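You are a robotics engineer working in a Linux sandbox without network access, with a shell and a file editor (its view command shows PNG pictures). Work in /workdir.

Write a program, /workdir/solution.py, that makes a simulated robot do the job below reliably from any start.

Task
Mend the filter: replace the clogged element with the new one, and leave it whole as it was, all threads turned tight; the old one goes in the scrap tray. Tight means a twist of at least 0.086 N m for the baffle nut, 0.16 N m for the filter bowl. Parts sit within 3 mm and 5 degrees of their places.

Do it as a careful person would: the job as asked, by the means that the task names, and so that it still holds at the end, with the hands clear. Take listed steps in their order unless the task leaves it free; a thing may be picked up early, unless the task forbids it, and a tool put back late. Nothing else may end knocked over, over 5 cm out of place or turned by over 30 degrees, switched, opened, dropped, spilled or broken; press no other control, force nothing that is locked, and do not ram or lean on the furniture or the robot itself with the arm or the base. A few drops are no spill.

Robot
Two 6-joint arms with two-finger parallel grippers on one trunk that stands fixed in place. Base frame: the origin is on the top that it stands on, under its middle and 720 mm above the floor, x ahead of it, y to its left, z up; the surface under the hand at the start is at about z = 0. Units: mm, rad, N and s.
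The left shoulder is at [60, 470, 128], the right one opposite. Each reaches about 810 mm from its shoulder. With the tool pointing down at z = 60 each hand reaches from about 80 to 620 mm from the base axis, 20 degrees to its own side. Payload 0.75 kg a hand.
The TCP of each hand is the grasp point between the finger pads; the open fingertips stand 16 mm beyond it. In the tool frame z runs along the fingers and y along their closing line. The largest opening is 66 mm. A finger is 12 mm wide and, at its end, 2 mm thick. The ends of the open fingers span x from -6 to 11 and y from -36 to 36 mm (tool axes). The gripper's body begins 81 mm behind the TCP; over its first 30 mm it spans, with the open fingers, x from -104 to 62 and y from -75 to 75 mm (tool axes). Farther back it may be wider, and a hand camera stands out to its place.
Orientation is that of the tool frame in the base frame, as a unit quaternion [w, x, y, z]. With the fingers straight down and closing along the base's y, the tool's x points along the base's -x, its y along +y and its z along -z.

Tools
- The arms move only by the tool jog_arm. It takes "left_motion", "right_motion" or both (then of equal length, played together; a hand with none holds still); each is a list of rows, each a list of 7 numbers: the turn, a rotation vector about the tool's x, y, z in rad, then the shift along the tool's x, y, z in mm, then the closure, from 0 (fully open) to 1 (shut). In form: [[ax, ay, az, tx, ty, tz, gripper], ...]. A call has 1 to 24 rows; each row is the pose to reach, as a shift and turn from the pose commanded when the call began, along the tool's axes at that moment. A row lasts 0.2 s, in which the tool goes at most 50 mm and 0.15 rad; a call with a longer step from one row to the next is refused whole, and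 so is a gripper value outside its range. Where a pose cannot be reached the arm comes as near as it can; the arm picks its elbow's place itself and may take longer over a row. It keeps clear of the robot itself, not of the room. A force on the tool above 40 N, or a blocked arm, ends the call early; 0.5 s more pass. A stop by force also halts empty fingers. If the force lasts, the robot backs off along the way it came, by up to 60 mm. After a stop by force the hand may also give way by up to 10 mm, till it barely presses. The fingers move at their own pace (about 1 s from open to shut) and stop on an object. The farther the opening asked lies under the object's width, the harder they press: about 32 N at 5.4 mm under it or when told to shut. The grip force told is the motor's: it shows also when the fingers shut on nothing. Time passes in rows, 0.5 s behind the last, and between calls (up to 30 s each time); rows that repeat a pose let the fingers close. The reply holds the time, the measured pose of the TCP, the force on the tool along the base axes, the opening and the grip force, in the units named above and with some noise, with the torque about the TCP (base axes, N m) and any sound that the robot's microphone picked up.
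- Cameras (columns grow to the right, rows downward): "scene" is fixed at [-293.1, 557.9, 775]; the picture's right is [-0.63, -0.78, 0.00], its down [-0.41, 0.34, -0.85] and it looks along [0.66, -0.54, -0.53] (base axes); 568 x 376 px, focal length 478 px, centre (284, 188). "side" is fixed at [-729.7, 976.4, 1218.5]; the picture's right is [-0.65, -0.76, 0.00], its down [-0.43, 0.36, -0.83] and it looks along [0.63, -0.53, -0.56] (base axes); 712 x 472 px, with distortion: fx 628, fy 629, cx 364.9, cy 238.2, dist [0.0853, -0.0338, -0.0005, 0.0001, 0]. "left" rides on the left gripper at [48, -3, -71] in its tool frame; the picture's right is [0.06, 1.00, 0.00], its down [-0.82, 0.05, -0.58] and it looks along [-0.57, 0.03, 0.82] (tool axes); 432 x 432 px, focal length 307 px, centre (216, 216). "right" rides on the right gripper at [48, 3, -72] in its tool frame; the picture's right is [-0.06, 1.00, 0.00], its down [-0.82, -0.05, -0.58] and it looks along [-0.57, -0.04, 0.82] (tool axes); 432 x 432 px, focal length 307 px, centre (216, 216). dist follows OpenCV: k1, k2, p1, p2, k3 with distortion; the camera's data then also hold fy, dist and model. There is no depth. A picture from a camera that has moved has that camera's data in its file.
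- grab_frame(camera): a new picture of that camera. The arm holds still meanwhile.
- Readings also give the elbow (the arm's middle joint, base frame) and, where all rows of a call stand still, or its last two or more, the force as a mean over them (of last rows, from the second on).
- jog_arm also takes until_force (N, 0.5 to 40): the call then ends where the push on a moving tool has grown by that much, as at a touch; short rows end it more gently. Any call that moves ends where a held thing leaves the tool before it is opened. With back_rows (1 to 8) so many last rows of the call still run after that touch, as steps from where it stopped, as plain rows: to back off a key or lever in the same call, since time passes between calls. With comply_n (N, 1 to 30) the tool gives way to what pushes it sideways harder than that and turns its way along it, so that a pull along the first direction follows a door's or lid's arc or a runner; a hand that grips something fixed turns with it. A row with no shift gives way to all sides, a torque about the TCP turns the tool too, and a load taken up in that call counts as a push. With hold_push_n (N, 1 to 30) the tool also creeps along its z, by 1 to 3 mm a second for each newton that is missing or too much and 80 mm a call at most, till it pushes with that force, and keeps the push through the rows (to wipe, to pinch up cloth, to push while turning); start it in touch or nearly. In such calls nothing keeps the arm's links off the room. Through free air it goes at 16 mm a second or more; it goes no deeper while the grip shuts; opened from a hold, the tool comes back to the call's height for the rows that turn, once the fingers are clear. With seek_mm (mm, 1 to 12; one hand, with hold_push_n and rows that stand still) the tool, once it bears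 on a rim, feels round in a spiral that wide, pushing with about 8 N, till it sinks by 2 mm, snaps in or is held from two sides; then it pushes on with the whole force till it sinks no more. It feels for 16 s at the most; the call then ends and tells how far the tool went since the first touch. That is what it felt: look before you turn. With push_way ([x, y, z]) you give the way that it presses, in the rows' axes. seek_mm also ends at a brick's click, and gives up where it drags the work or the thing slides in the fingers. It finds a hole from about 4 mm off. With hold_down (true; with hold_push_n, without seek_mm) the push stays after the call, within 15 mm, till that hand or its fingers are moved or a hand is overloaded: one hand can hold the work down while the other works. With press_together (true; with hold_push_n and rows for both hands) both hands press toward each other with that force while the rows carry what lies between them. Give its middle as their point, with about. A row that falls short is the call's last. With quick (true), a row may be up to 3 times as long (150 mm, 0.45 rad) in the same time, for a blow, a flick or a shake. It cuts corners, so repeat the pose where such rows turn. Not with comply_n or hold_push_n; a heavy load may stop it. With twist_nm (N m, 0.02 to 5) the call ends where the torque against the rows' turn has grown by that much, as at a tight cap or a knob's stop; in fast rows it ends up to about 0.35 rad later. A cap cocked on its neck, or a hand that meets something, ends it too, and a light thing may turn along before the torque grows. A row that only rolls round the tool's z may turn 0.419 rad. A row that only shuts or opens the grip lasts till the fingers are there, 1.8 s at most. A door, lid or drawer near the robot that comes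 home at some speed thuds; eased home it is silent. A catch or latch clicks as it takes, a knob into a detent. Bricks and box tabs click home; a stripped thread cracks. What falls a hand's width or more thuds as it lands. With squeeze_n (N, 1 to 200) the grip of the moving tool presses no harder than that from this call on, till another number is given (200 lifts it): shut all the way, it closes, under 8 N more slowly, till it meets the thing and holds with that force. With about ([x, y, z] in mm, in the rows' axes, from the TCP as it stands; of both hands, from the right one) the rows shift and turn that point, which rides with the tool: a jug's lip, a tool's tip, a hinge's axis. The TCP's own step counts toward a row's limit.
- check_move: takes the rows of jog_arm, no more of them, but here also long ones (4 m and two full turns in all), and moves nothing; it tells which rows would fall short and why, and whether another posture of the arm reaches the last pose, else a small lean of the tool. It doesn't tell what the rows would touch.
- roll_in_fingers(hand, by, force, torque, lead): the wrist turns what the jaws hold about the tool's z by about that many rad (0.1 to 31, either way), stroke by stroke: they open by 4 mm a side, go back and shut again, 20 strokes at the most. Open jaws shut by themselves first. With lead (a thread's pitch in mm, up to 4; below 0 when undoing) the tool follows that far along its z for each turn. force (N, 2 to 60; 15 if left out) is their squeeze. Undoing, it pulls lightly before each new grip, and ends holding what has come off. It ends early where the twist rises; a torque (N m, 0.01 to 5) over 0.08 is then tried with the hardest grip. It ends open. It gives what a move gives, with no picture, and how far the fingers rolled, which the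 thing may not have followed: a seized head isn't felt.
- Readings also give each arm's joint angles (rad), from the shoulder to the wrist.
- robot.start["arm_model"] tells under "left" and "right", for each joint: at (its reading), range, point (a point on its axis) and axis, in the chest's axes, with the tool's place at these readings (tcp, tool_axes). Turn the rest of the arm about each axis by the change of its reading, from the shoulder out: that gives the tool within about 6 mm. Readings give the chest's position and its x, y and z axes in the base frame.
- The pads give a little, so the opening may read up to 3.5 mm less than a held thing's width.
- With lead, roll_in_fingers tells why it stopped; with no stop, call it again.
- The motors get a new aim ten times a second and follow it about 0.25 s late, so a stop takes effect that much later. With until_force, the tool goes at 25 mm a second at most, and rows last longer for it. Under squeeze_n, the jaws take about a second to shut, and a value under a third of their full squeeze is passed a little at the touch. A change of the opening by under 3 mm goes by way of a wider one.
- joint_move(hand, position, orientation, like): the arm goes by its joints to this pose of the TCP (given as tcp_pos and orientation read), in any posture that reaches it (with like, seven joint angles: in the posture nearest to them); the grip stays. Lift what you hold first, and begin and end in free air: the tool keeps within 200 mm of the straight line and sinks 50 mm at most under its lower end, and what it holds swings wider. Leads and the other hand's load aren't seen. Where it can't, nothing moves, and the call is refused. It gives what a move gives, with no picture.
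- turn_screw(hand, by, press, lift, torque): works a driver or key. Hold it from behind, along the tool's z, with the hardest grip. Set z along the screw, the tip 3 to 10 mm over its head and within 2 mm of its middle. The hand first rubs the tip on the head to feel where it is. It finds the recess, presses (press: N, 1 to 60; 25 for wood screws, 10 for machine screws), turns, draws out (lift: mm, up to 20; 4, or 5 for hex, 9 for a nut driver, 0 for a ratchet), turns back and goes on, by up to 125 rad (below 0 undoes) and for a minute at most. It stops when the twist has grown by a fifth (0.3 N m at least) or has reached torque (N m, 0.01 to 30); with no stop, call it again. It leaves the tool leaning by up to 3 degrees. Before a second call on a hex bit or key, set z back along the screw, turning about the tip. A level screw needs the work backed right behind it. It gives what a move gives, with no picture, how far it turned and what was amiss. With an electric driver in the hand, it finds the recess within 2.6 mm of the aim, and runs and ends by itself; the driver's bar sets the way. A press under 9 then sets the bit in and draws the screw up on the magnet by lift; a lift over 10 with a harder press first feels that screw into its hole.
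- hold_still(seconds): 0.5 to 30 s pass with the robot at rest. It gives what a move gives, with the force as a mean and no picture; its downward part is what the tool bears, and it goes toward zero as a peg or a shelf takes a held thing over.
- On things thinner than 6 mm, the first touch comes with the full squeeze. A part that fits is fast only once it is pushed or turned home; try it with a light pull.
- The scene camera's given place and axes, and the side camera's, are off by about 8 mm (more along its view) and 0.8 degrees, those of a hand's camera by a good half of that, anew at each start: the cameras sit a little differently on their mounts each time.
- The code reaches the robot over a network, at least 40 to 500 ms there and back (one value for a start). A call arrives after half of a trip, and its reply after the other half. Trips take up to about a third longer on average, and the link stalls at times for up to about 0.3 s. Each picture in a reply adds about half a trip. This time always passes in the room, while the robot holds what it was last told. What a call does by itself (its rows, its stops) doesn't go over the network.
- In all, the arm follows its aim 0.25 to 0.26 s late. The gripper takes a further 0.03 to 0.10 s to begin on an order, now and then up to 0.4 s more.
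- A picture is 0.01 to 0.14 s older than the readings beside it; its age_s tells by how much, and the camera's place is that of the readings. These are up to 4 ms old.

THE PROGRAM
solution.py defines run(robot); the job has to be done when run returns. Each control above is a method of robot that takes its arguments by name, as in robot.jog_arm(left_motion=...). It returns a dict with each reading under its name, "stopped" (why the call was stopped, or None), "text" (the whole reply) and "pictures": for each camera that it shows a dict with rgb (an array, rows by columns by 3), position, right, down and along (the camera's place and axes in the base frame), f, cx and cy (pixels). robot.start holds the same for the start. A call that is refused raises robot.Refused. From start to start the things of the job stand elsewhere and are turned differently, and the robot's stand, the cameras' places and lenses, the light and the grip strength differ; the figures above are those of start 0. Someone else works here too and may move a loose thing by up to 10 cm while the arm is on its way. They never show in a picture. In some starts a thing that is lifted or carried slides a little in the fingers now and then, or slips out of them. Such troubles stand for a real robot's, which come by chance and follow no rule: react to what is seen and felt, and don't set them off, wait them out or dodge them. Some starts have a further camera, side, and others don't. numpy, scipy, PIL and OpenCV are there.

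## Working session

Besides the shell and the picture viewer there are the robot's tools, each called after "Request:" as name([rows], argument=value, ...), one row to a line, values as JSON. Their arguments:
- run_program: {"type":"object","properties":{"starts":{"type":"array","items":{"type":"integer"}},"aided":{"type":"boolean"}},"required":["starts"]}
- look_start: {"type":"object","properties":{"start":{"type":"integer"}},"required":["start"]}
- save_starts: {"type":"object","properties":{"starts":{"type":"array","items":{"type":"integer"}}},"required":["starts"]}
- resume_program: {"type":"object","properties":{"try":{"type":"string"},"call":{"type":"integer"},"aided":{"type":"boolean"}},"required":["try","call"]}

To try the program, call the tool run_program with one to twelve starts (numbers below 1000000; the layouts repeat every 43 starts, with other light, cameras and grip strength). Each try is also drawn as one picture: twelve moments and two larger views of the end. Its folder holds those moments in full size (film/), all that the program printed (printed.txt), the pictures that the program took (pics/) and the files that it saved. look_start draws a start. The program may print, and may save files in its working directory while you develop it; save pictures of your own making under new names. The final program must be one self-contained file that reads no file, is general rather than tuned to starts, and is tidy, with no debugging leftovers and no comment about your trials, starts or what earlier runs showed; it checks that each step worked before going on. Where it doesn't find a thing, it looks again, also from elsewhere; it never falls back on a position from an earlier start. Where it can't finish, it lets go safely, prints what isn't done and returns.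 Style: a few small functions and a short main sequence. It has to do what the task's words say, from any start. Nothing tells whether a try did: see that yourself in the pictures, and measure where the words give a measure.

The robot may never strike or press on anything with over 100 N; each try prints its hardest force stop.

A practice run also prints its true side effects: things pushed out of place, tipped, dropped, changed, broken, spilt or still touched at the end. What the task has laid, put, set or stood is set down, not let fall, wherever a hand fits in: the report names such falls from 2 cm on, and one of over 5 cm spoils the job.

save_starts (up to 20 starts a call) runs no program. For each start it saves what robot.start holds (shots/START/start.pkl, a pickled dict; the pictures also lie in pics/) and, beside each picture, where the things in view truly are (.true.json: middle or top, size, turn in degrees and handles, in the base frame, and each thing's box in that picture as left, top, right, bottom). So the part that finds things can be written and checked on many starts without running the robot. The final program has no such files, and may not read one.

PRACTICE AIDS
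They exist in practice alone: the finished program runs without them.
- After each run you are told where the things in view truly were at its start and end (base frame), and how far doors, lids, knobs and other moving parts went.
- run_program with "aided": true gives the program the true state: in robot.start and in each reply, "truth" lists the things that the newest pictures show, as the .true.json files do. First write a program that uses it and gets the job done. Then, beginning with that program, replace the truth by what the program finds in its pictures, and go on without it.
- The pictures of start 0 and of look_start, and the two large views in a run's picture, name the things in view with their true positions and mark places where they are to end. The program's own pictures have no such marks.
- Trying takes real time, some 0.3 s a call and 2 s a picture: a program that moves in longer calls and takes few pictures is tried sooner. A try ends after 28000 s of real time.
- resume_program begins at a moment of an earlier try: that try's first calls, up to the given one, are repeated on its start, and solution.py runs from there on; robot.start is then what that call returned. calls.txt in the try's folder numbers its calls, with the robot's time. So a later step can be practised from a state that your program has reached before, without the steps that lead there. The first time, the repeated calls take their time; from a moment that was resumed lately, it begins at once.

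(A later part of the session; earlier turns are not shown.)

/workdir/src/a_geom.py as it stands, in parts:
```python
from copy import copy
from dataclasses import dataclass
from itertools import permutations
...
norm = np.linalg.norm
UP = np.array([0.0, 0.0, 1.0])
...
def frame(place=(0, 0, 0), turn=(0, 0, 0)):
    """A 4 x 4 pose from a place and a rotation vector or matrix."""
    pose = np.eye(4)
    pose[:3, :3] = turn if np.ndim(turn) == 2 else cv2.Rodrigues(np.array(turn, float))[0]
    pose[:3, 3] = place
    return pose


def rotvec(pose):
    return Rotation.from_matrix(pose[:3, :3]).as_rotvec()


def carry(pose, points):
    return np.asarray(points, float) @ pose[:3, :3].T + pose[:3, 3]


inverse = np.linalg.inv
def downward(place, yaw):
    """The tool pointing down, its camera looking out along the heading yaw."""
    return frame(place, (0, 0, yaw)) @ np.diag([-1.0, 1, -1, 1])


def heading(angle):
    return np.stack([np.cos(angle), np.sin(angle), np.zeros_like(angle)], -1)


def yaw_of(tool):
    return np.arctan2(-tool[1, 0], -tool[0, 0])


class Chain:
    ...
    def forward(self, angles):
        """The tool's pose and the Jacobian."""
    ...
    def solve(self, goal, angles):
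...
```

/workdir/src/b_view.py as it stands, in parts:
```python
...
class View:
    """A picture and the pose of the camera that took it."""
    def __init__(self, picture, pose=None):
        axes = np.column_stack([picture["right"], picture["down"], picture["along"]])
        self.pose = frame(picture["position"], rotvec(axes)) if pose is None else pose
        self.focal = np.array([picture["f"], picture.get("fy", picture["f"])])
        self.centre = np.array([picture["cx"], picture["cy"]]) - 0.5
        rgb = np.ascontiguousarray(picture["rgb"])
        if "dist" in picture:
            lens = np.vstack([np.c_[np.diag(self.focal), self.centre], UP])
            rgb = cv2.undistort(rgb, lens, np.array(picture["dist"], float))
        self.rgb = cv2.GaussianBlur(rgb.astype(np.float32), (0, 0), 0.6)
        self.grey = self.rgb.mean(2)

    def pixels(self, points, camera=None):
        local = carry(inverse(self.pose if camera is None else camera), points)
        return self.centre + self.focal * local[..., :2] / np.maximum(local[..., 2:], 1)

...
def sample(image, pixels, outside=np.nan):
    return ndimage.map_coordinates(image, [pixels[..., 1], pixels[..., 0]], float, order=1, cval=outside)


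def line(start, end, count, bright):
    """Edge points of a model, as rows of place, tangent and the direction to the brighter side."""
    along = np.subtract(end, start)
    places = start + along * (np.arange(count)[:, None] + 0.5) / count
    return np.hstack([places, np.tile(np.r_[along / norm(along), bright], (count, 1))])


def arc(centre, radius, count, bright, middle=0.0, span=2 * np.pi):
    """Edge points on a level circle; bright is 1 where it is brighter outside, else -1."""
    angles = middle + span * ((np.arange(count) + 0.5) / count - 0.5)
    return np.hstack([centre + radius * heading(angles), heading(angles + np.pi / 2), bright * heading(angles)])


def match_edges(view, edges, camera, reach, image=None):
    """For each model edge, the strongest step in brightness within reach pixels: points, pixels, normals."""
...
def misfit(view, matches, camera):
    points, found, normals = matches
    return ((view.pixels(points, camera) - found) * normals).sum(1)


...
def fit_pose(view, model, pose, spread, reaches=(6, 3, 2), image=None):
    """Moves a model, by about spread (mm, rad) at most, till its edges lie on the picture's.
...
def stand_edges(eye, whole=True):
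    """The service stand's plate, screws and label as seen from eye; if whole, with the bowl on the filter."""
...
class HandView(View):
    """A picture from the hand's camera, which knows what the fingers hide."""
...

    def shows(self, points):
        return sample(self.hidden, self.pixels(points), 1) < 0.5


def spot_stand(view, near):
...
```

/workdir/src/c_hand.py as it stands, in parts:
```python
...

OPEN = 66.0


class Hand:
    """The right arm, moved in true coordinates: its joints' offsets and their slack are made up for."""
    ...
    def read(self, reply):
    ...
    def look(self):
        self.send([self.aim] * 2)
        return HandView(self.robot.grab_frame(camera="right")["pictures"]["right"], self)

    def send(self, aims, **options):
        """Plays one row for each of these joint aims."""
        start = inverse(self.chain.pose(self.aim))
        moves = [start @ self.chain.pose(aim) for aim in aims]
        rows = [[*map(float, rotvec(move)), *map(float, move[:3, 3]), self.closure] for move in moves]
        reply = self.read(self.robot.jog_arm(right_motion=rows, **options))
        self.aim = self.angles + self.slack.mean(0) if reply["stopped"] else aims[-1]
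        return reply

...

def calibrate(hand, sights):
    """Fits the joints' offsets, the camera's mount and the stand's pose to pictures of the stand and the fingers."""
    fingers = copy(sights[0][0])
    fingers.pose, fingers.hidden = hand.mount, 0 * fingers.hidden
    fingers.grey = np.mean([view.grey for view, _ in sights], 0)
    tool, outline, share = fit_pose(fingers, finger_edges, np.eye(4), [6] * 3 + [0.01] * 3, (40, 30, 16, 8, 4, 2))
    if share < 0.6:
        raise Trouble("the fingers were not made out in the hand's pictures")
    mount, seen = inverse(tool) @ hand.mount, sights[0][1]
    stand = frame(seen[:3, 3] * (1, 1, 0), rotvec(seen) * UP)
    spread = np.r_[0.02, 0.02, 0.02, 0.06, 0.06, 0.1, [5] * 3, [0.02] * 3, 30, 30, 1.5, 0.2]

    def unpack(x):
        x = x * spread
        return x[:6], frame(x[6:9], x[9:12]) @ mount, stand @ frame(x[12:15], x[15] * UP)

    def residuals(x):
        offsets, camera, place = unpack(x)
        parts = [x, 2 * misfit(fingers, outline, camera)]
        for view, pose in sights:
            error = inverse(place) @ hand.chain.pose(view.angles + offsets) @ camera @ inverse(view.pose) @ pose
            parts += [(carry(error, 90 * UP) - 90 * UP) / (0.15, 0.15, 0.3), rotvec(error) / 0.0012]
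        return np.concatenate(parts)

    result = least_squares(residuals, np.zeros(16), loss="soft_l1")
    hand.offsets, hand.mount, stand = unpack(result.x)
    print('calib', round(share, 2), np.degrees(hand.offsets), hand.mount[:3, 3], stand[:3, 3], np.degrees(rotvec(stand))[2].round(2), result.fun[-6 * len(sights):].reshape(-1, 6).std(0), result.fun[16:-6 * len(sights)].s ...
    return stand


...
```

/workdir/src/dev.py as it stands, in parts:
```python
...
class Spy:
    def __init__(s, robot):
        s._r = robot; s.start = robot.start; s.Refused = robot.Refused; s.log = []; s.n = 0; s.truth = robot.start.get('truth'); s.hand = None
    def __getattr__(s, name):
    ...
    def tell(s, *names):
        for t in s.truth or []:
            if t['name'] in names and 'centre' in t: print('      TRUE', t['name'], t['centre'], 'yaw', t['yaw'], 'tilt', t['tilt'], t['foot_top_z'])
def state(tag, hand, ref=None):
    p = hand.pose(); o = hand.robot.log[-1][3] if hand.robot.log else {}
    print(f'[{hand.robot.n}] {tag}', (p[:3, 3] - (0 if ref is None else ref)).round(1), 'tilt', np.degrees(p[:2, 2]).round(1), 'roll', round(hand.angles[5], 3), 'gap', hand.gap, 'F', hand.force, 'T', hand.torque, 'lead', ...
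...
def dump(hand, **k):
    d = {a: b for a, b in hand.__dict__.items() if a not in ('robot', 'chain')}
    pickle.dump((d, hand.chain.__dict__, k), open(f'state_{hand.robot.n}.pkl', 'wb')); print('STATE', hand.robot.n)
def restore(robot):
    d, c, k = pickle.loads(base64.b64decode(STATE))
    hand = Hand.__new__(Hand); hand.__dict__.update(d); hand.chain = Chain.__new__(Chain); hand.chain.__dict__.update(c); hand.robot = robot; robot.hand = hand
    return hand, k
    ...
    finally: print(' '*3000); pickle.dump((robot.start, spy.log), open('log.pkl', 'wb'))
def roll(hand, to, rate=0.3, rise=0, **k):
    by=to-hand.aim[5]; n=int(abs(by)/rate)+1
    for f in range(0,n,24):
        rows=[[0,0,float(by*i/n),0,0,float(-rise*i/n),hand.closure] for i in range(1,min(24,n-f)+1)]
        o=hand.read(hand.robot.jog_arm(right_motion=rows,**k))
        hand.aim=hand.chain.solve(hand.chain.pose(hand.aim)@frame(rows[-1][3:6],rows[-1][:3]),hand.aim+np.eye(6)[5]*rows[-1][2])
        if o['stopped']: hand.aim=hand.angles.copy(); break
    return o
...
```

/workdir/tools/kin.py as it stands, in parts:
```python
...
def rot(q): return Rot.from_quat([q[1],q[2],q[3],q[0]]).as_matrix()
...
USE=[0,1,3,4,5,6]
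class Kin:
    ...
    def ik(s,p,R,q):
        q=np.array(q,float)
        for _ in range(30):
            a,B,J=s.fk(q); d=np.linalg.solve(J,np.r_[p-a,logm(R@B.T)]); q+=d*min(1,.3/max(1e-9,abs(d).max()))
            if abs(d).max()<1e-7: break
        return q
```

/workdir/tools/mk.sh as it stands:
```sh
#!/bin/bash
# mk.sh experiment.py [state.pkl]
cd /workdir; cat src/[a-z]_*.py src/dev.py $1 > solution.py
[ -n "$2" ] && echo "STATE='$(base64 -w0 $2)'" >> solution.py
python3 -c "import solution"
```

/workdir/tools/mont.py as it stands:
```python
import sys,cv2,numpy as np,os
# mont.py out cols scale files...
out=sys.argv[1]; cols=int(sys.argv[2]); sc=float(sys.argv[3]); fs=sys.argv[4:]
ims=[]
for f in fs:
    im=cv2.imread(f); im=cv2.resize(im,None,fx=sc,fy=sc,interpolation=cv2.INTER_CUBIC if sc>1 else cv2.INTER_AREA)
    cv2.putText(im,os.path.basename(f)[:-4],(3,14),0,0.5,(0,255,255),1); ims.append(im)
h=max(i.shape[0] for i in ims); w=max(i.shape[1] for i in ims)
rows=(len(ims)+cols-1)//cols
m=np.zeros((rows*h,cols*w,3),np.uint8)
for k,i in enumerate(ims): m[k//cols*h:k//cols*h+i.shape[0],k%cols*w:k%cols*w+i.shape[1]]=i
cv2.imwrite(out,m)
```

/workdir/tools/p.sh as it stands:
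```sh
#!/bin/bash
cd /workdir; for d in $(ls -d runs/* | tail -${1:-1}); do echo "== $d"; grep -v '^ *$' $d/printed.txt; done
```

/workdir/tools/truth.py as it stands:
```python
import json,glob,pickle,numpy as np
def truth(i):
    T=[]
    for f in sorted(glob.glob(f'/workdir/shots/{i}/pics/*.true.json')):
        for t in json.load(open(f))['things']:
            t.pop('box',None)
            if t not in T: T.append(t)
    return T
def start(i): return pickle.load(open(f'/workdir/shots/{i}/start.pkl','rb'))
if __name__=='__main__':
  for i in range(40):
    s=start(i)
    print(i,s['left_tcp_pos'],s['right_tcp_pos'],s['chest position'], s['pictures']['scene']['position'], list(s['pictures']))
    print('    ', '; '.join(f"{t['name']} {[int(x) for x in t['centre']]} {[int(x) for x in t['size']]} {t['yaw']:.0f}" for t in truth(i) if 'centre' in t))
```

```bash
cd /workdir; tools/p.sh; d=$(ls -d runs/* | tail -1); python3 tools/mont.py v/m.png 4 1 $(ls $d/pics/*right.png | tail -n 10 | sed '4d;6d')
```

```text
== runs/012_start0
[12] down [ 0.1  0.7 25. ] tilt [0.1 0.1] roll -0.106 gap 26.4 F [ 2.2  4.2 14.7] T [-0.51  0.05  0.04] lead [  3.   4.  12.  19. -19. -12.] None 383.4
      TRUE baffle nut [157.0, -121.0, 8.0] yaw -158.0 tilt 0 [0.0, 16.0]
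[27] old [-1.   0.1 90. ] tilt [ 0.2 -0.2] roll -0.103 gap 31.4 F [ 8.2 12.2  0.2] T [-0.14  0.09 -0.01] lead [ -2. -28.   7.  17.  -3. -10.] None 401.1
[30] up [ -0.5  -0.6 157. ] tilt [-0.1 -0.2] roll -0.108 gap 31.4 F [-2.  -1.1 -7.9] T [ 0.22 -0.24 -0.02] lead [ -6. -29. -17.  15.   9.  -7.] None 406.1
      TRUE clogged element [283.0, -70.0, 142.0] yaw -90.0 tilt 0 [122.0, 163.0]
[45] down [ 1.   0.3 39.1] tilt [0.1 0.3] roll -0.11 gap 31.4 F [ 0.9  2.3 14.1] T [-0.32  0.34  0.03] lead [ -3.  13.  13.  -2. -11.  -0.] None 423.0
      TRUE clogged element [328.0, -341.0, 24.0] yaw -126.0 tilt 0 [4.0, 44.0]
STATE 63
```

View /workdir/v/m.png

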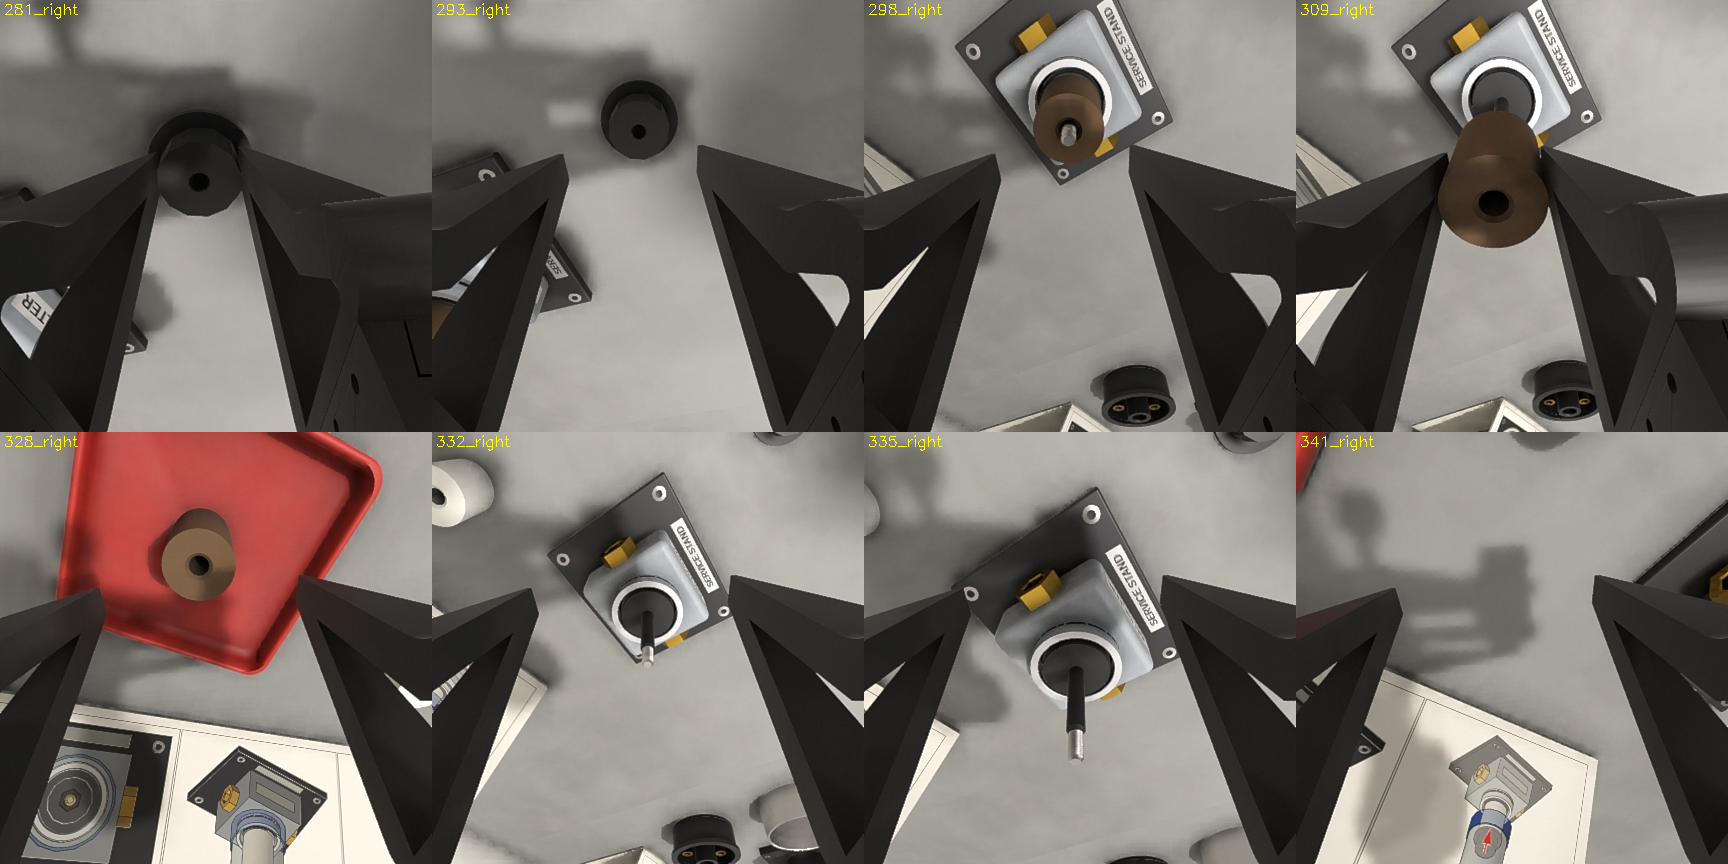

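```bash
cd /workdir; cat > tools/lg.py <<'E'
import sys,glob,pickle,types,numpy as np,cv2
np.set_printoptions(suppress=True,linewidth=200,precision=2)
src=''.join(open(f).read() for f in sorted(glob.glob('/workdir/src/[a-z]_*.py')))
open('/tmp/core.py','w').write(src); sys.path.insert(0,'/tmp')
from core import *
import core
def rundir(n): return glob.glob(f'/workdir/runs/{n:03d}_*')[0]
def load(n,first=None):
    start,log=pickle.load(open(rundir(n)+'/log.pkl','rb'))
    if 'arm_model' not in start: start=pickle.load(open('/workdir/shots/'+rundir(n).split('start')[1]+'/start.pkl','rb')) if first is None else pickle.load(open(rundir(first)+'/log.pkl','rb'))[0]
    return start,log
def hand_at(start,st):
    h=Hand(types.SimpleNamespace(start=start)); h.__dict__.update(st); return h
def views(n,first=None):
    start,log=load(n,first)
    return [(k,HandView(o['pictures']['right'],hand_at(start,st)),o.get('truth')) for k,name,a,o,st in log if name=='grab_frame' and a['camera']=='right']
def draw(v,pts,box=None,sc=2,gamma=.7,col=None):
    im=cv2.resize((255*(v.rgb.clip(0,255)/255)**gamma).astype(np.uint8),None,fx=sc,fy=sc,interpolation=cv2.INTER_CUBIC)
    for P,c in zip(pts,col or [(255,0,0),(0,255,0),(0,255,255),(255,255,0)]):
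        for q in v.pixels(P): cv2.circle(im,tuple(((q+.5)*sc).astype(int).tolist()),1,c,-1)
    if box: im=im[int(box[1]*sc):int(box[3]*sc),int(box[0]*sc):int(box[2]*sc)]
    return im[...,::-1].copy()
def save(ims,cols):
    h=max(i.shape[0] for i in ims); w=max(i.shape[1] for i in ims); m=np.zeros((-(-len(ims)//cols)*h,cols*w,3),np.uint8)
    for k,i in enumerate(ims): m[k//cols*h:k//cols*h+i.shape[0],k%cols*w:k%cols*w+i.shape[1]]=i
    cv2.imwrite('/workdir/v/m.png',m)
E
cat > /tmp/a.py <<'E'
import sys; sys.path.insert(0,'/workdir/tools')
from lg import *
start=load(8)[0]
X=[];Y=[]
for n in (9,10,11,12):
    _,log=load(n); print('arm_model' in pickle.load(open(rundir(n)+'/log.pkl','rb'))[0])
    for k,name,a,o,st in log:
        h=hand_at(start,st); J=h.chain.forward(h.angles)[1]
        X.append(h.aim-h.angles); Y.append(np.r_[(-J[:3].T@h.force/1000)[:3],(-J[3:].T@h.torque)[3:]])
X=np.array(X);Y=np.array(Y)
for j in range(6):
    p=np.polyfit(X[:,j],Y[:,j],1); print(j,p,-p[1]/p[0]*1000,np.std(Y[:,j]-np.polyval(p,X[:,j])),np.std(Y[:,j]))
V=views(12); V0=views(10)
save([draw(V[8][1],[],(150,190,280,340),4),draw(V0[5][1],[],(150,240,280,390),4),draw(V[2][1],[],(140,40,270,190),4)],3)
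E
python3 /tmp/a.py
```

```text
True
True
True
True
0 [60.18  0.11] -1.8018500052956126 0.3315034670977988 0.37494487013631234
1 [75.11  0.41] -5.453068129971371 2.2104896017671676 2.531387195918084
2 [330.35  -0.23] 0.7084301285839769 1.7854099842412436 3.3065106505376147
3 [0.19 0.01] -68.5097905359309 0.08567772614436749 0.08568033257511028
4 [30.23  0.08] -2.559010041000334 0.22017877866359953 0.3245014191356174
5 [5.59 0.03] -5.025108154480961 0.046421697294022776 0.0568500927781651
```

View /workdir/v/m.png

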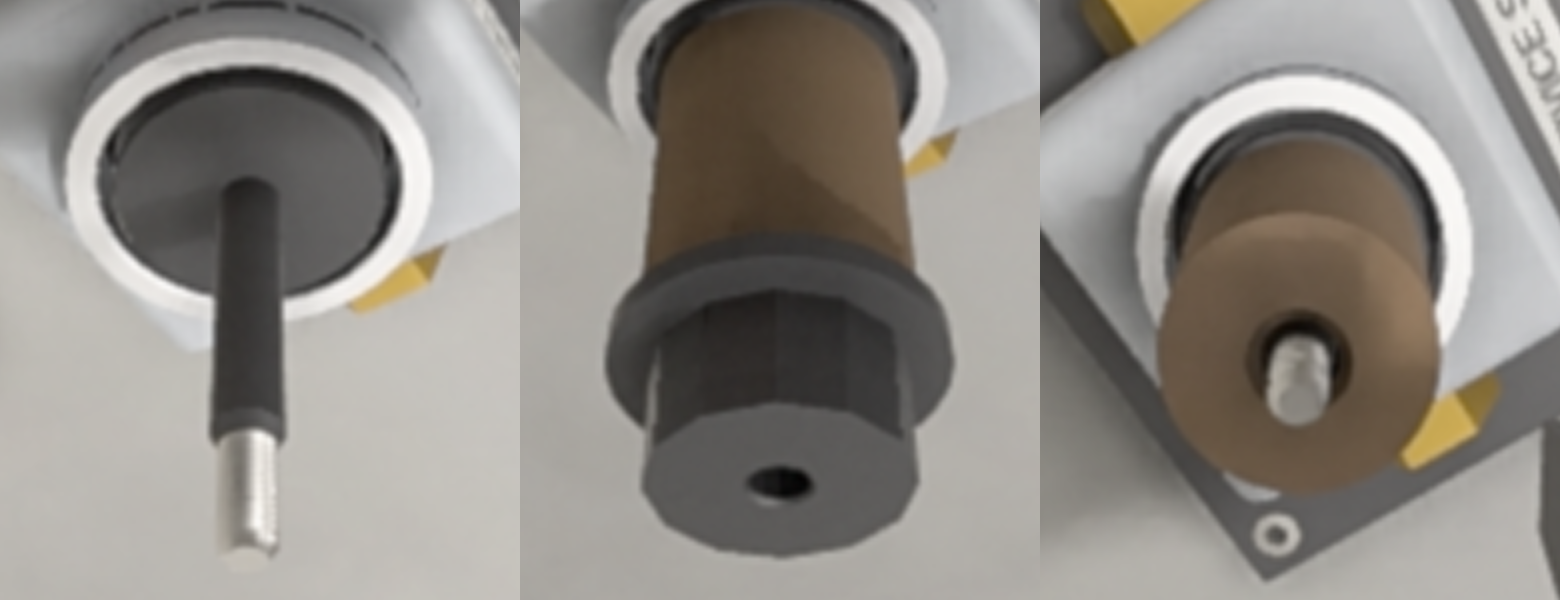

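```bash
cd /workdir; cat > /tmp/a.py <<'E'
import sys; sys.path.insert(0,'/workdir/tools')
from lg import *
stand=pickle.load(open('runs/008_start0/state_28.pkl','rb'))[2]['stand']
def prep(vs,whole):
    out=[]
    for k,v,t in vs:
        p,_,sh=fit_pose(v,lambda e:stand_edges(e,whole),stand,[2,2,2,.003,.003,.003],(3,2)); out.append((v,inverse(p)@v.pose)); print(k,p[:3,3]-stand[:3,3],carry(p,100*UP)-carry(stand,100*UP),round(sh,2))
    return out
def fitc(name,vs,r,z,side,bright,img=lambda v:v.grey,span=2.4):
    x=np.array([r,z],float)
    mk=lambda x,c:arc(x[1]*UP,x[0],30,bright,np.arctan2(c[1,3],c[0,3])+(np.pi if side=='far' else 0),2*np.pi if side=='all' else span)
    for w in (4,3,2,2):
        M=[]
        for v,c in vs:
            P,F,N=match_edges(v,mk(x,c),c,w,img(v)); M.append((P[:,:2]/x[0],F,N))
        res=least_squares(lambda x:np.concatenate([misfit(v,(np.c_[U*x[0],np.full(len(U),x[1])],F,N),c) for (v,c),(U,F,N) in zip(vs,M)]+[(x-[r,z])/2]),x,loss='cauchy',f_scale=.7); x=res.x
    print(name,x,np.median(abs(res.fun)).round(2),len(res.fun))
B=prep(views(8),True); N=prep(views(10)[4:8],False); V=views(12); E=prep(V[2:4],False); S=prep(V[7:9],False)
br=lambda v:v.rgb[...,2]-v.rgb[...,0]
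fitc('collar bottom',B,29,42,'near',-1,br); fitc('collar top far',B,29,58,'far',-1,br,3.4); fitc('drain top',B,3.7,135,'far',1,br,2.0); fitc('hex bottom',B,6.5,123,'near',1,br)
fitc('flange bottom',N,19,94,'near',1); fitc('flange top',N,19,97,'far',1,span=3.8); fitc('knob top',N,14.2,110,'far',1); fitc('nut hole',N,3,110,'all',1)
fitc('el top',E,16,94,'far',1); fitc('el hole',E,5.7,94,'all',1); fitc('el hole in',E,4.2,92.5,'all',1); fitc('el bot',E+N,16,54,'near',1,br)
fitc('neck out',S+N+E,24,50,'all',-1); fitc('neck in',S,19,50,'near',1);
for v,c in S+E[:1]:
    z=np.arange(84,108,1.); print(sample(v.grey,v.pixels(z[:,None]*UP,c)).round())
E
python3 /tmp/a.py
```

```text
3 [ 0.1  -0.49 -2.09] [ 0.06 -0.41 -2.09] 0.12
6 [ 1.25 -0.42 -1.19] [ 1.82  0.53 -1.19] 0.31
9 [ 0.14 -1.66  0.52] [ 0.08 -1.57  0.52] 0.21
12 [ 0.53 -0.37  3.21] [ 0.63 -0.44  3.21] 0.13
15 [0.74 0.16 1.21] [0.66 0.12 1.21] 0.14
18 [ 0.22  1.85 -1.31] [ 0.11  1.94 -1.31] 0.13
21 [-0.68 -0.55 -0.68] [-0.78 -0.47 -0.68] 0.19
28 [-0.34 -0.39  0.29] [-0.19 -0.27  0.29] 0.87
29 [-0.5   0.06 -0.13] [-0.26  0.05 -0.13] 1.0
32 [ 0.09 -0.06  0.36] [ 0.36 -0.11  0.36] 0.91
36 [ 0.12 -0.21  0.09] [ 0.16 -0.13  0.09] 0.99
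41 [-0.45 -0.12  0.23] [-0.39 -0.05  0.23] 0.99
22 [-0.04  0.13  0.39] [-0.    0.21  0.39] 0.97
29 [-0.26  0.01  0.49] [-0.13  0.04  0.49] 0.98
54 [-0.21  0.32 -0.22] [ 0.03  0.27 -0.22] 0.99
57 [0.22 0.2  0.15] [0.32 0.12 0.15] 0.99
collar bottom [28.9  44.14] 0.79 74
collar top far [29.19 60.74] 0.55 42
drain top [  3.83 134.38] 0.39 89
hex bottom [  3.93 120.3 ] 1.0 68
flange bottom [19.07 93.47] 0.22 104
flange top [18.99 96.77] 0.21 76
knob top [ 13.49 109.92] 0.21 121
nut hole [  3.21 109.38] 0.38 104
el top [15.97 93.13] 0.21 49
el hole [ 6.05 92.87] 0.42 51
el hole in [ 4.89 90.48] 0.77 47
el bot [16.21 53.67] 0.2 182
neck out [23.47 52.62] 0.2 175
neck in [19.59 52.51] 0.18 62
[ 31.  38.  40.  41.  64. 114. 125. 122. 120. 118. 117. 115. 115. 119. 128. 139. 142. 133. 127. 152. 184. 186. 184. 183.]
[ 30.  30.  31.  30.  40.  45.  46. 109. 126. 122. 120. 119. 119. 120. 121. 115. 128. 134. 142. 105.  90. 163. 167. 167.]
[ 45.  64.  77.  80.  85.  95. 106. 101.  90.  82.  79.  80.  82.  83.  84.  87.  93.  96.  98.  99.  99.  99.  99. 100.]
```

```bash
cd /workdir; cat > /tmp/a.py <<'E'
import sys; sys.path.insert(0,'/workdir/tools')
from kin import *
L=pickle.load(open('/tmp/L5.pkl','rb')); K=Kin(L[0],'right')
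for tag in ('j0','j2','j4'):
    O=[o for o in L[1:] if o['tag']==tag]
    Q=np.array([K.ik(np.array(o['right_tcp_pos']),rot(o['right_orientation']),np.array(o['right_joint angles'])[USE]) for o in O])
    C=np.array([K.ik(*o['cmd'][:2],Q[0]) for o in O])
    print(tag)
    for j in range(5): print(j,' '.join(f'{x:.0f}' for x in (C-Q)[:,j]*1000))
E
python3 /tmp/a.py
```

```text
j0
0 -1 1 -1 2 -3 -7 -5 -4 -5 -6 -2 -4 -5 -6 -3 -3 -0 -2 1 -1 -2 -2 1 -1 2 -1 -0 2 -5
1 -3 -3 -5 -5 -5 -5 -5 -4 -5 -5 -5 -5 -5 -6 -5 -5 -6 -6 -6 -5 -5 -8 -7 -7 -7 -8 -7 -9 -7
2 -1 -2 0 0 -1 -4 -2 -5 -3 -3 -4 -4 -3 -1 -3 -4 -3 -3 -4 -5 -5 -0 -1 -2 -1 0 -0 2 -1
3 13 11 12 11 11 13 12 12 12 12 8 10 12 13 10 10 13 13 11 12 12 13 11 12 11 12 12 11 11
4 -1 1 -1 1 2 4 2 3 3 3 2 3 3 0 2 2 1 2 2 3 3 -1 0 2 -0 -0 0 -2 -0
j2
0 -2 -2 -3 -3 -3 -3 -2 -2 -3 -2 -3 -2 -3 -3 -2 -3 -3 -2 -2 -2 -2 -2 -2 -3 -3 -3 -2 -2 -2
1 -28 -28 -27 -27 -26 -25 -24 -25 -23 -24 -23 -22 -22 -22 -21 -20 -20 -20 -20 -18 -18 -18 -17 -17 -19 -17 -17 -17 -18
2 6 9 6 9 2 -4 -5 -0 -5 -4 -6 -2 -4 0 -2 -3 2 6 5 2 5 9 11 7 9 8 4 8 -1
3 9 8 10 11 11 12 12 11 11 11 12 12 13 12 11 12 11 11 10 7 9 8 11 12 9 11 10 8 9
4 -4 -2 -0 -2 -1 1 -3 -6 -4 -5 -6 -7 -8 -6 -6 -4 -3 -4 -2 0 -1 -3 -1 -1 -4 -3 -1 -2 -8
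j4
0 -3 -2 -2 -2 -3 -2 -1 -2 -2 -2 -2 -2 -1 -2 -2 -1 -2 -2 -1 -2 -0 -2 -1 -2 -2 -2 -2 -2 -2
1 -14 -15 -14 -15 -14 -14 -13 -13 -13 -13 -13 -12 -13 -14 -13 -14 -14 -13 -15 -14 -13 -13 -14 -14 -14 -12 -14 -13 -14
2 -0 1 -2 -1 -1 -3 -2 -3 -2 -2 -2 -3 -2 -1 -0 1 1 -0 2 2 1 -1 0 -0 -0 -2 -1 -2 -1
3 8 8 8 8 11 10 10 11 10 11 10 9 10 11 12 10 10 10 8 8 7 10 8 8 8 8 10 9 12
4 5 5 9 6 3 -1 -7 1 -7 -4 -5 2 -5 -6 -3 -9 4 10 -1 1 7 3 6 5 9 1 4 10 -2
```

```bash
cd /workdir; python3 - <<'E'
s=open('src/c_hand.py').read()
a=s.index('    def send('); b=s.index('def calibrate')
s=s[:a]+'''    def jog(self, rows, aim, **options):
        reply = self.read(self.robot.jog_arm(right_motion=[[*map(float, row), self.closure] for row in rows], **options))
        self.aim = self.angles.copy() if reply["stopped"] else aim
        return reply["stopped"]

    def send(self, aims, **options):
        """Plays one row for each of these joint aims; gives the reason for a stop, if any."""
        start = inverse(self.chain.pose(self.aim))
        moves = [start @ self.chain.pose(aim) for aim in aims]
        return self.jog([np.r_[rotvec(move), move[:3, 3]] for move in moves], aims[-1], **options)

    def move(self, goal, pace=30.0, free=True):
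        """One straight move toward a pose, pace mm a row; in free air it notes how far each joint trailed."""
        here = self.pose()
        target = self.angles_for(goal)
        spin = target[5] - self.angles[5]
        shift, turn = goal[:3, 3] - here[:3, 3], rotvec(inverse(here) @ goal @ frame(turn=-spin * UP))
        count = int(max(norm(shift) / pace, norm(turn + spin * UP) / 0.1)) + 1
        path = [self.angles]
        for share in np.arange(1, count + 1) / count:
            pose = frame(shift * share) @ here @ frame(turn=turn * share) @ frame(turn=spin * share * UP)
            path.append(self.chain.solve(pose, path[-1] + self.offsets) - self.offsets)
        lead, aims = self.aim - self.angles, []
        for step, angles in zip(np.diff(path, axis=0), path[1:]):
            side, driven = (step > 0).astype(int), abs(step) * count > SMALLEST_STEP
            lead = np.where(driven, self.slack[side, range(6)], np.clip(lead, *np.sort(self.slack, 0)))
            aims.append(angles + lead)
        aims.insert(0, (self.aim + aims[0]) / 2)
        for first in range(0, len(aims), 24):
            if stopped := self.send(aims[first:first + 24]):
                return stopped
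        if free:
            self.slack[side[driven], driven] += 0.4 * np.clip(self.aim - self.angles - lead, -0.03, 0.03)[driven]
        return None

    def angles_for(self, goal):
        """The joint readings for a pose, with the wrist's roll inside its range."""
        guess = self.angles + self.offsets
        guess[5] += yaw_of(self.pose()) - yaw_of(goal)
        angles = self.chain.solve(goal, guess) - self.offsets
        angles[5] = (angles[5] + np.pi) % (2 * np.pi) - np.pi
        return angles

    def outward(self, place, wrist=0.0):
        """The heading of the hand over a place, with the wrist's roll at the given reading."""
        x, y, _ = place - self.chain.points[0]
        return np.arctan2(y, x) - wrist - self.offsets[5]

    def settle(self, goal, within=1.0, level=1.5, tip=0.0, tries=12):
        """Moves till the point tip mm beyond the TCP is where goal has it, sideways and in height."""
        for attempt in range(tries):
            error = inverse(goal) @ self.pose()
            off = carry(error, tip * UP) - tip * UP
            ease = 1 + attempt / tries
            if norm(off[:2]) < within * ease and abs(off[2]) < level * ease and norm(rotvec(error)) < 0.02 * ease:
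                break
            self.move(goal)
        self.robot.settles.append((within, attempt, norm(off[:2]))) #D

    def roll(self, by, rate=0.3, sink=0.0, **options):
        """Rolls the tool about its axis, rate rad a row, advancing by sink mm; gives the reason for a stop."""
        count = int(abs(by) / rate) + 1
        for first in range(0, count, 24):
            rows = np.outer(np.arange(1, min(24, count - first) + 1) / count, (0, 0, by, 0, 0, sink))
            end = self.chain.pose(self.aim) @ frame(rows[-1, 3:], rows[-1, :3])
            if stopped := self.jog(rows, self.chain.solve(end, self.aim + np.eye(6)[5] * rows[-1, 2]), **options):
                return stopped
        return None

    def relax(self):
        """Takes all push out of the joints."""
        self.send([self.angles + self.slack.mean(0)])

    def open(self, gap=OPEN):
        self.closure = 1 - min(gap, OPEN) / OPEN
        self.send([self.aim])

    def shut(self, squeeze):
        self.closure = 1.0
        self.send([self.aim], squeeze_n=squeeze)


'''+s[b:]
s=s.replace("OPEN = 66.0\n","OPEN = 66.0\nSMALLEST_STEP = np.array([0.6, 2.0, 1.0, 1.5, 1.0, 4.0]) / 1000\n")
open('src/c_hand.py','w').write(s)
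s=open('src/dev.py').read()
s=s[:s.index('def roll(')].replace("s.hand = None","s.hand = None; s.settles = []")
open('src/dev.py','w').write(s)
E
cat > src/d_parts.py <<'E'

# ---------------------------------------------------------------- the parts

@dataclass(frozen=True)
class Part:
    name: str
    drums: tuple        # radius, bottom and top of each section whose outline shows
    bore: float         # radius of the hole in its top
    height: float
    colour: tuple       # weights of red, green and blue that make it stand out
    mark: tuple         # height, inner and outer radius of the ring to search for
    width: float        # between the fingers
    hold: float         # height of the TCP over its foot
    seat: float         # height of its foot on the filter when it is home
    lip: float          # ... where it first meets the neck or stem that guides it
    mouth: float        # ... where it rests before it is turned
    pitch: float = 0.0
    twist: float = 0.0  # N m to tighten it with


BOWL = Part("filter bowl", ((28.8, 0, 16),), 0, 93, (-1, 0, 1), (10, 22, 30), 53, 68, 42, 53, 47, 2.0, 0.32)
NUT = Part("baffle nut", ((19, 0, 3.3), (13.5, 3.3, 16.3)), 3.2, 16, (-0.33,) * 3, (5, 0, 19), 27, 22, 93.6, 103, 101, 1.0, 0.17)
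NEW = Part("new element", ((16, 0, 39.6),), 5.9, 40, (0.33,) * 3, (40, 5, 16), 32, 36, 53.6, 103, 53.6)
OLD = replace(NEW, name="clogged element", colour=(0.5, 0, -1))


def outline(part, eye):
    """The edges of a part as seen from eye, in the part's own frame."""
    facing, away = np.arctan2(eye[1], eye[0]), norm(eye[:2])
    edges = []
    for radius, bottom, top in part.drums:
        half = np.arccos(min(radius / away, 1))
        far, near = (bottom, top) if eye[2] > top else (top, bottom)
        drum = [arc(near * UP, radius, 36, -1, facing + np.pi, 2 * (np.pi - half))]
        if half > 0:
            drum.append(arc(far * UP, radius, 24, -1, facing, 2 * half))
            for out in heading(facing + half * np.array([-1, 1])):
                drum.append(line(radius * out + bottom * UP, radius * out + top * UP, int((top - bottom) / 4) + 1, -out))
        drum = np.vstack(drum)
        for other, low, high in set(part.drums) - {(radius, bottom, top)}:
            for height in np.linspace(low, high, 5):
                at = drum[:, :3] + (eye - drum[:, :3]) * (height - drum[:, 2:3]) / (eye[2] - drum[:, 2:3])
                drum = drum[norm(at[:, :2], axis=1) > other + 0.3]
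        edges.append(drum)
    if part is BOWL:
        edges.append(arc(93.2 * UP, 3.7, 16, 1, facing + np.pi, 2.0))
    else:
        edges.append(arc(part.drums[-1][2] * UP, part.bore, 20, -1 if part is NUT else 1))
    return np.vstack(edges)


def balanced(view):
    """The picture with the table's colour cast and the light's strength taken out."""
    return view.rgb * 130 / np.percentile(view.grey, 60) / np.median(view.rgb / (view.grey[..., None] + 1), (0, 1))


def level_grid(centre, half, step, height):
    steps = np.arange(-half, half + step / 2, step)
    return np.dstack(np.meshgrid(centre[0] + steps, centre[1] + steps, [height], indexing="ij"))


def candidates(view, part, near, half):
    """Places within half mm of near where the part seems to stand, the likeliest first."""
    height, inner, outer = part.mark
    plane = level_grid(near, half + 40, 1.5, near[2] + height)
    shade = balanced(view) @ part.colour
    plan = np.where(view.shows(plane), sample(shade, view.pixels(plane), 0), np.median(shade[view.hidden == 0])).astype(np.float32)
    size = int(outer / 1.5) + 4
    radii = 1.5 * np.hypot(*np.mgrid[-size:size + 1, -size:size + 1])
    ring = ((radii >= inner) & (radii <= outer)).astype(np.float32)
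    likeness = np.pad(cv2.matchTemplate(plan, ring, cv2.TM_CCOEFF_NORMED), size)
    contrast = np.pad(cv2.matchTemplate(plan, ring, cv2.TM_CCOEFF), size) / (ring.var() * ring.size)
    peaks = (likeness == ndimage.maximum_filter(likeness, 15)) & (likeness > 0.5) & (contrast > 12)
    return plane[peaks][np.argsort(-likeness[peaks])[:4]] - height * UP


STANDING = (6, 6, 2, 0.004, 0.004, 1e-4)
HELD = (3, 0.5, 5, 0.01, 0.1, 1e-4)


def fit_part(view, part, pose, spread, reaches=(8, 5, 3, 2)):
    """The part's pose near the given one, or None if the picture doesn't show it there."""
    pose, _, share = fit_pose(view, partial(outline, part), pose, spread, reaches, balanced(view) @ part.colour)
    print('      fit', part.name, round(share, 2), pose[:3, 3], np.degrees(pose[:2, 2])) #D
    return pose if share > 0.6 else None


def spot_part(view, part, near, half):
    """Where the part's foot stands in a picture from the hand, or None."""
    for place in candidates(view, part, near, half):
        if (pose := fit_part(view, part, frame(place), STANDING)) is not None:
            return pose[:3, 3]
    return None


def spot_tray(view, near, half):
    """The middle of the red scrap tray, or None."""
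    plane = level_grid(near, half + 70, 3, 8)
    red, green, blue = np.moveaxis(balanced(view), 2, 0)
    is_red = sample((red > 1.9 * green + 5) & (green < 1.5 * blue + 5), view.pixels(plane), 0)
    votes = view.shows(plane) * (2 * is_red - 1)
    disc = np.hypot(*np.mgrid[-24:25, -24:25]) <= 24
    share = cv2.filter2D(votes, -1, disc / disc.sum(), borderType=cv2.BORDER_CONSTANT)
    return plane.reshape(-1, 3)[share.argmax()] - 4 * UP if share.max() > 0.25 else None

E
python3 - <<'E'
s=open('/workdir/src/a_geom.py').read().replace("from dataclasses import dataclass","from dataclasses import dataclass, replace\nfrom functools import partial"); open('/workdir/src/a_geom.py','w').write(s)
s=open('/workdir/src/b_view.py').read()
sh='''
    def shows(self, points):
        return sample(self.hidden, self.pixels(points), 1) < 0.5
'''
s=s.replace(sh,'').replace("        self.grey = self.rgb.mean(2)\n","        self.grey = self.rgb.mean(2)\n        self.hidden = np.zeros(self.grey.shape, np.uint8)\n"+sh)
open('/workdir/src/b_view.py','w').write(s)
E
cat > /tmp/a.py <<'E'
import sys; sys.path.insert(0,'/workdir/tools')
from lg import *
import truth as T
mid=np.array([260,-130,0.])
for i in range(43):
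    s=T.start(i); t={x['name']:np.array(x['centre']) for x in T.truth(i) if 'centre' in x}; out=[]
    for c in ('scene','side'):
        v=View(s['pictures'][c]); e=lambda p,n:None if p is None or n not in t else int(norm((p-t[n])[:2]))
        out+=[[e(p,'filter bowl') for p in candidates(v,BOWL,mid+42*UP,300)],[e(p,'element') for p in candidates(v,NEW,mid,260)],e(spot_tray(v,mid,330),'scrap tray'),'|']
    print(i,*out)
E
python3 /tmp/a.py
```

```text
0 [] [16, 182] 18 | [] [12, 163] 21 |
1 [] [11, 131] 18 | [] [13, 119] 6 |
2 [] [12, 122] 18 | [] [11, 290, 130] 11 |
3 [] [21, 132, 322, 290] 13 | [] [20, 153, 92, 258] 11 |
4 [] [12, 62, 347, 361] 9 | [] [27, 350, 153] 26 |
5 [] [20] None | [] [9, 199, 219, 166] None |
6 [] [10, 354, 217] 4 | [] [3, 337, 219, 343] 5 |
7 [] [22, 64] 45 | [] [4, 404, 72, 292] 6 |
8 [] [11, 244, 286, 111] 9 | [] [9, 307] 17 |
9 [] [20, 149] 23 | [] [11] 4 |
10 [] [13, 393] 19 | [10] [8, 117] 4 |
11 [] [7, 177] 13 | [] [23, 162] 43 |
12 [] [24] 20 | [] [18, 218, 148] 17 |
13 [] [5, 103] 7 | [] [21, 115, 485] 25 |
14 [] [2, 82] 12 | [] [15, 300] 12 |
15 [] [21, 230, 266, 258] 8 | [] [10, 132, 68] 2 |
16 [] [7, 393, 65, 480] 10 | [] [4, 417, 444, 67] 3 |
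17 [] [8, 70, 335] 10 | [] [14] 25 |
18 [] [19, 134, 145] 14 | [] [14, 192] 17 |
19 [] [22, 387] 22 | [] [20, 160] 25 |
20 [] [17, 135] 30 | [] [29, 155, 145] 37 |
21 [] [20, 332] 18 | [] [17, 262, 292] 27 |
22 [] [18, 85] 33 | [] [22, 77, 392] 23 |
23 [] [14, 321, 310] 11 | [] [9] 27 |
24 [] [25, 259, 235] None | [] [3, 129] 7 |
25 [] [20, 161] 27 | [] [4, 159, 261] 5 |
26 [] [7, 317, 393, 199] 14 | [] [25] 33 |
27 [] [27, 151] 41 | [] [8, 349, 333] 20 |
28 [] [8, 90] 10 | [] [19, 473, 84] 18 |
29 [] [16] 9 | [] [14, 155, 158, 143] 6 |
30 [] [10, 119] 2 | [] [6] 16 |
31 [] [11, 146] 13 | [] [140, 7, 290] 15 |
32 [] [16] 33 | [] [8, 75, 343] 9 |
33 [] [16, 362] 14 | [] [19, 338] 17 |
34 [] [22, 301] 16 | [] [14, 313, 328, 271] None |
35 [] [23, 168] 20 | [] [12, 156, 187] 5 |
36 [] [14, 79] 25 | [] [19, 293, 57, 382] 20 |
37 [] [1, 384] 9 | [] [8, 74, 369] 7 |
38 [] [18] 24 | [] [3, 313, 160] 9 |
39 [] [12, 114, 343, 340] 10 | [] [6] 6 |
40 [] [21, 91] 13 | [] [6, 91] 6 |
41 [] [20, 289] 21 | [] [2, 283, 284] 5 |
42 [] [13, 171] 19 | [] [2, 174] 5 |
```

```bash
cd /workdir; python3 - <<'E'
s=open('src/d_parts.py').read()
s=s[:s.index('def spot_tray')]+'''def patch(view, mask, near, half, height, radius):
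    """The middle, on the table, of the largest patch of a mask at this height, and the share of a disc it fills."""
    plane = level_grid(near, half + radius, 3, height)
    marked = sample(mask, view.pixels(plane), 0) * view.shows(plane)
    peak = plane.reshape(-1, 3)[ndimage.gaussian_filter(marked, radius / 5).argmax()]
    marked *= norm(plane - peak, axis=2) < 1.6 * radius
    return np.tensordot(marked, plane, 2) / max(marked.sum(), 1) * (1, 1, 0), 9 * marked.sum() / (np.pi * radius ** 2)


def spot_tray(view, near, half):
    """The middle of the red scrap tray, or None."""
    red, green, blue = np.moveaxis(balanced(view), 2, 0)
    middle, share = patch(view, (red > 1.7 * green + 8) & (green < 1.5 * blue + 8), near, half, 10, 70)
    return middle if share > 0.25 else None


def spot_collar(view, near, half):
    """Where the filter stands, by its bowl's blue collar, or None."""
    red, green, blue = np.moveaxis(balanced(view), 2, 0)
    middle, share = patch(view, (blue > 1.7 * red + 15) & (blue > 1.3 * green + 8), near, half, 50, 30)
    return middle if share > 0.1 else None

'''
open('src/d_parts.py','w').write(s)
E
cat > /tmp/a.py <<'E'
import sys; sys.path.insert(0,'/workdir/tools')
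from lg import *
import truth as T
mid=np.array([260,-130,0.]); out=[]
for i in range(43):
    s=T.start(i); t={x['name']:np.array(x['centre']) for x in T.truth(i) if 'centre' in x}; o=[]
    for c in ('scene','side'):
        v=View(s['pictures'][c]); e=lambda p,n:-1 if p is None else -2 if n not in t else int(norm((p-t[n])[:2]))
        o+=[e(spot_collar(v,mid,300),'filter bowl'),e(spot_tray(v,mid,330),'scrap tray')]
    out.append(o)
print(np.array(out).T)
E
python3 /tmp/a.py
cat > src/e_skills.py <<'E'

# ---------------------------------------------------------------- handling

CLEAR = 128.0   # height at which a carried part's foot passes over everything
STROKE = 2.85   # the wrist rolls from minus this to plus this


def travel(hand, goal, height):
    """Up, across and down to a pose."""
    here = hand.pose()
    if norm((goal - here)[:2, 3]) > 10:
        if here[2, 3] < height - 5:
            hand.move(frame((height - here[2, 3]) * UP) @ here, 15)
        if goal[2, 3] < height - 5:
            hand.move(frame((height - goal[2, 3]) * UP) @ goal)
    hand.move(goal)


def in_hand(hand, part, guess=None):
    """The held part's pose in the tool frame, or None."""
    view = hand.look()
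    guess = inverse(downward(part.hold * UP, 0)) if guess is None else guess
    pose = fit_part(view, part, view.tool @ guess, HELD)
    return None if pose is None else inverse(view.tool) @ pose


def holding(held, foot, yaw):
    """The tool's pose that stands the held part upright with its foot at this place."""
    return frame(foot, yaw * UP) @ inverse(held)


def lower(hand, goal, step=1.5, push=5.0):
    """Lowers the tool toward a pose till it bears on something; gives the height that is left."""
    forces = []
    left = hand.pose()[2, 3] - goal[2, 3]
    for height in np.arange(left - step, -step, -step):
        hand.move(frame(height * UP) @ goal, free=False)
        left = hand.pose()[2, 3] - goal[2, 3]
        state(f'   lower {height:.1f}', hand, goal[:3, 3]) #D
        if hand.force[2] > 5 + push:
            break
    return left

E
cat > /tmp/e1.py <<'E'
def pick(hand,part,P,y):
    travel(hand,downward(P+150*UP-30*heading(y),y),160)
    P=spot_part(hand.look(),part,P,120)
    hand.open(part.width+24); hand.settle(downward(P+(part.height+35)*UP,y),1.5,3)
    P=spot_part(hand.look(),part,P,20)
    hand.settle(downward(P+part.hold*UP,y),.6,1); state('at',hand,P); fit_part(hand.look(),part,frame(P),STANDING)
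    hand.shut(32 if part is not NEW else 20); state('shut',hand,P); h=in_hand(hand,part); print(h[:3,3],np.degrees(h[:2,2]))
    hand.move(frame(20*UP)@hand.pose(),6)
    return h
def main(robot):
    hand,k=restore(robot); stand=k['stand']; S=stand[:3,3]
    hand.slack=np.array([[-5,-33,-10,9,-8,-9],[1,3,7,14,5,3]])/1000
    P=candidates(View(robot.grab_frame(camera='scene')['pictures']['scene']),NEW,S,260)[0]
    h=pick(hand,NEW,P,hand.outward(P,.9)); y=hand.outward(S)
    travel(hand,holding(h,S+112*UP,y),170); h=in_hand(hand,NEW,h); print(h[:3,3],np.degrees(h[:2,2]))
    hand.settle(holding(h,S+106*UP,y),.6,1.5,tip=36); hand.look(); robot.tell('element')
    left=lower(hand,holding(h,S+94*UP,y),2.5)
    if left<3: lower(hand,holding(h,S+50*UP,y),4)
    hand.look(); robot.tell('element'); hand.relax(); hand.open(50); hand.move(frame(60*UP)@hand.pose(),15); hand.look(); robot.tell('element')
    N=np.array([150,-120,0.]); h=pick(hand,NUT,N,hand.outward(N,-.3))
    y=hand.outward(S,-STROKE)
    travel(hand,holding(h,S+112*UP,y),150); h=in_hand(hand,NUT,h); print(h[:3,3],np.degrees(h[:2,2]))
    dump(hand,stand=stand,h=h); print(robot.settles)
E
tools/mk.sh /tmp/e1.py runs/012_start0/state_63.pkl
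```

```text
[[26 19  6 38 30 36 24 19 29  8 13 15 38 17 20 33 17 25 30 39  7 38  4 32  7 18 17 20 23 34 24 23  4 31 39 37 12 17  8 29 37 32  7]
 [17 20 16 14 11 -2  7 45  9 23 15 11 21  6 19 11  9 10 15 22 28 20 32 14 66 24 12 38  9 12  3 11 31 17 19 23 22  6 21 11 13 21 19]
 [ 8 27 27 35 44 26 16 15  9 27 28 39 36 24 33 27 23 10 14 17 26 17 37  7 15 25 20 14  5 29 15 13 21 37 16 25 36 25 17 21 16 21 19]
 [18  5 10 11 28 -2  3  6 14  6  5 44 18 26 15  4  2 22 16 24 35 29 24 22  5  5 31 16 18  7 16 11  3 21 -1  7 25  6  7  6  6  2  3]]
```

Request:
resume_program(try="012_start0", call=295, aided=true)

```text
start 0: the program ran to its end; ended at 544 s after 75 calls; force stops 0; side effects: af baffle is still touched; picture: runs/013_start0/film.png
truly, at the start (base frame, mm): element middle [348.0, -191.0, 20.0], turned 90.0 degrees; baffle nut middle [283.0, -70.0, 102.0], turned -90.0 degrees; filter bowl middle [283.0, -70.0, 89.0], turned -90.0 degrees; clogged element middle [283.0, -70.0, 74.0], turned -90.0 degrees; scrap tray top [328.0, -340.0, 4.0], turned -90.0 degrees; finished rotor middle [318.0, 490.0, 95.0], turned -90.0 degrees; steel hub middle [458.0, 571.0, 28.0], turned -90.0 degrees; scrap tray middle [328.0, -340.0, 10.0], turned -90.0 degrees; moulded carrier middle [428.0, 320.0, 24.0], turned -90.0 degrees; leaflet middle [631.0, 530.0, 133.0], turned -90.0 degrees; aluminium sleeve middle [283.0, 320.0, 21.0], turned -90.0 degrees; leaflet middle [550.0, -224.0, 133.0], turned -81.0 degrees; yellow tray middle [308.0, 680.0, 10.0], turned -90.0 degrees
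truly, at the end (base frame, mm): element middle [283.0, -70.0, 74.0], turned 152.0 degrees; baffle nut middle [283.0, -70.0, 118.0], turned -25.0 degrees; filter bowl middle [178.0, -219.0, 47.0], turned -38.0 degrees; clogged element middle [328.0, -341.0, 24.0], turned -126.0 degrees; scrap tray top [328.0, -340.0, 4.0], turned -90.0 degrees; finished rotor middle [318.0, 490.0, 95.0], turned -90.0 degrees; steel hub middle [458.0, 571.0, 28.0], turned -90.0 degrees; scrap tray middle [328.0, -340.0, 10.0], turned -90.0 degrees; leaflet middle [550.0, -224.0, 133.0], turned -81.0 degrees; moulded carrier middle [428.0, 320.0, 24.0], turned -90.0 degrees; leaflet middle [631.0, 530.0, 133.0], turned -90.0 degrees; aluminium sleeve middle [283.0, 320.0, 21.0], turned -90.0 degrees; yellow tray middle [308.0, 680.0, 10.0], turned -90.0 degrees
```

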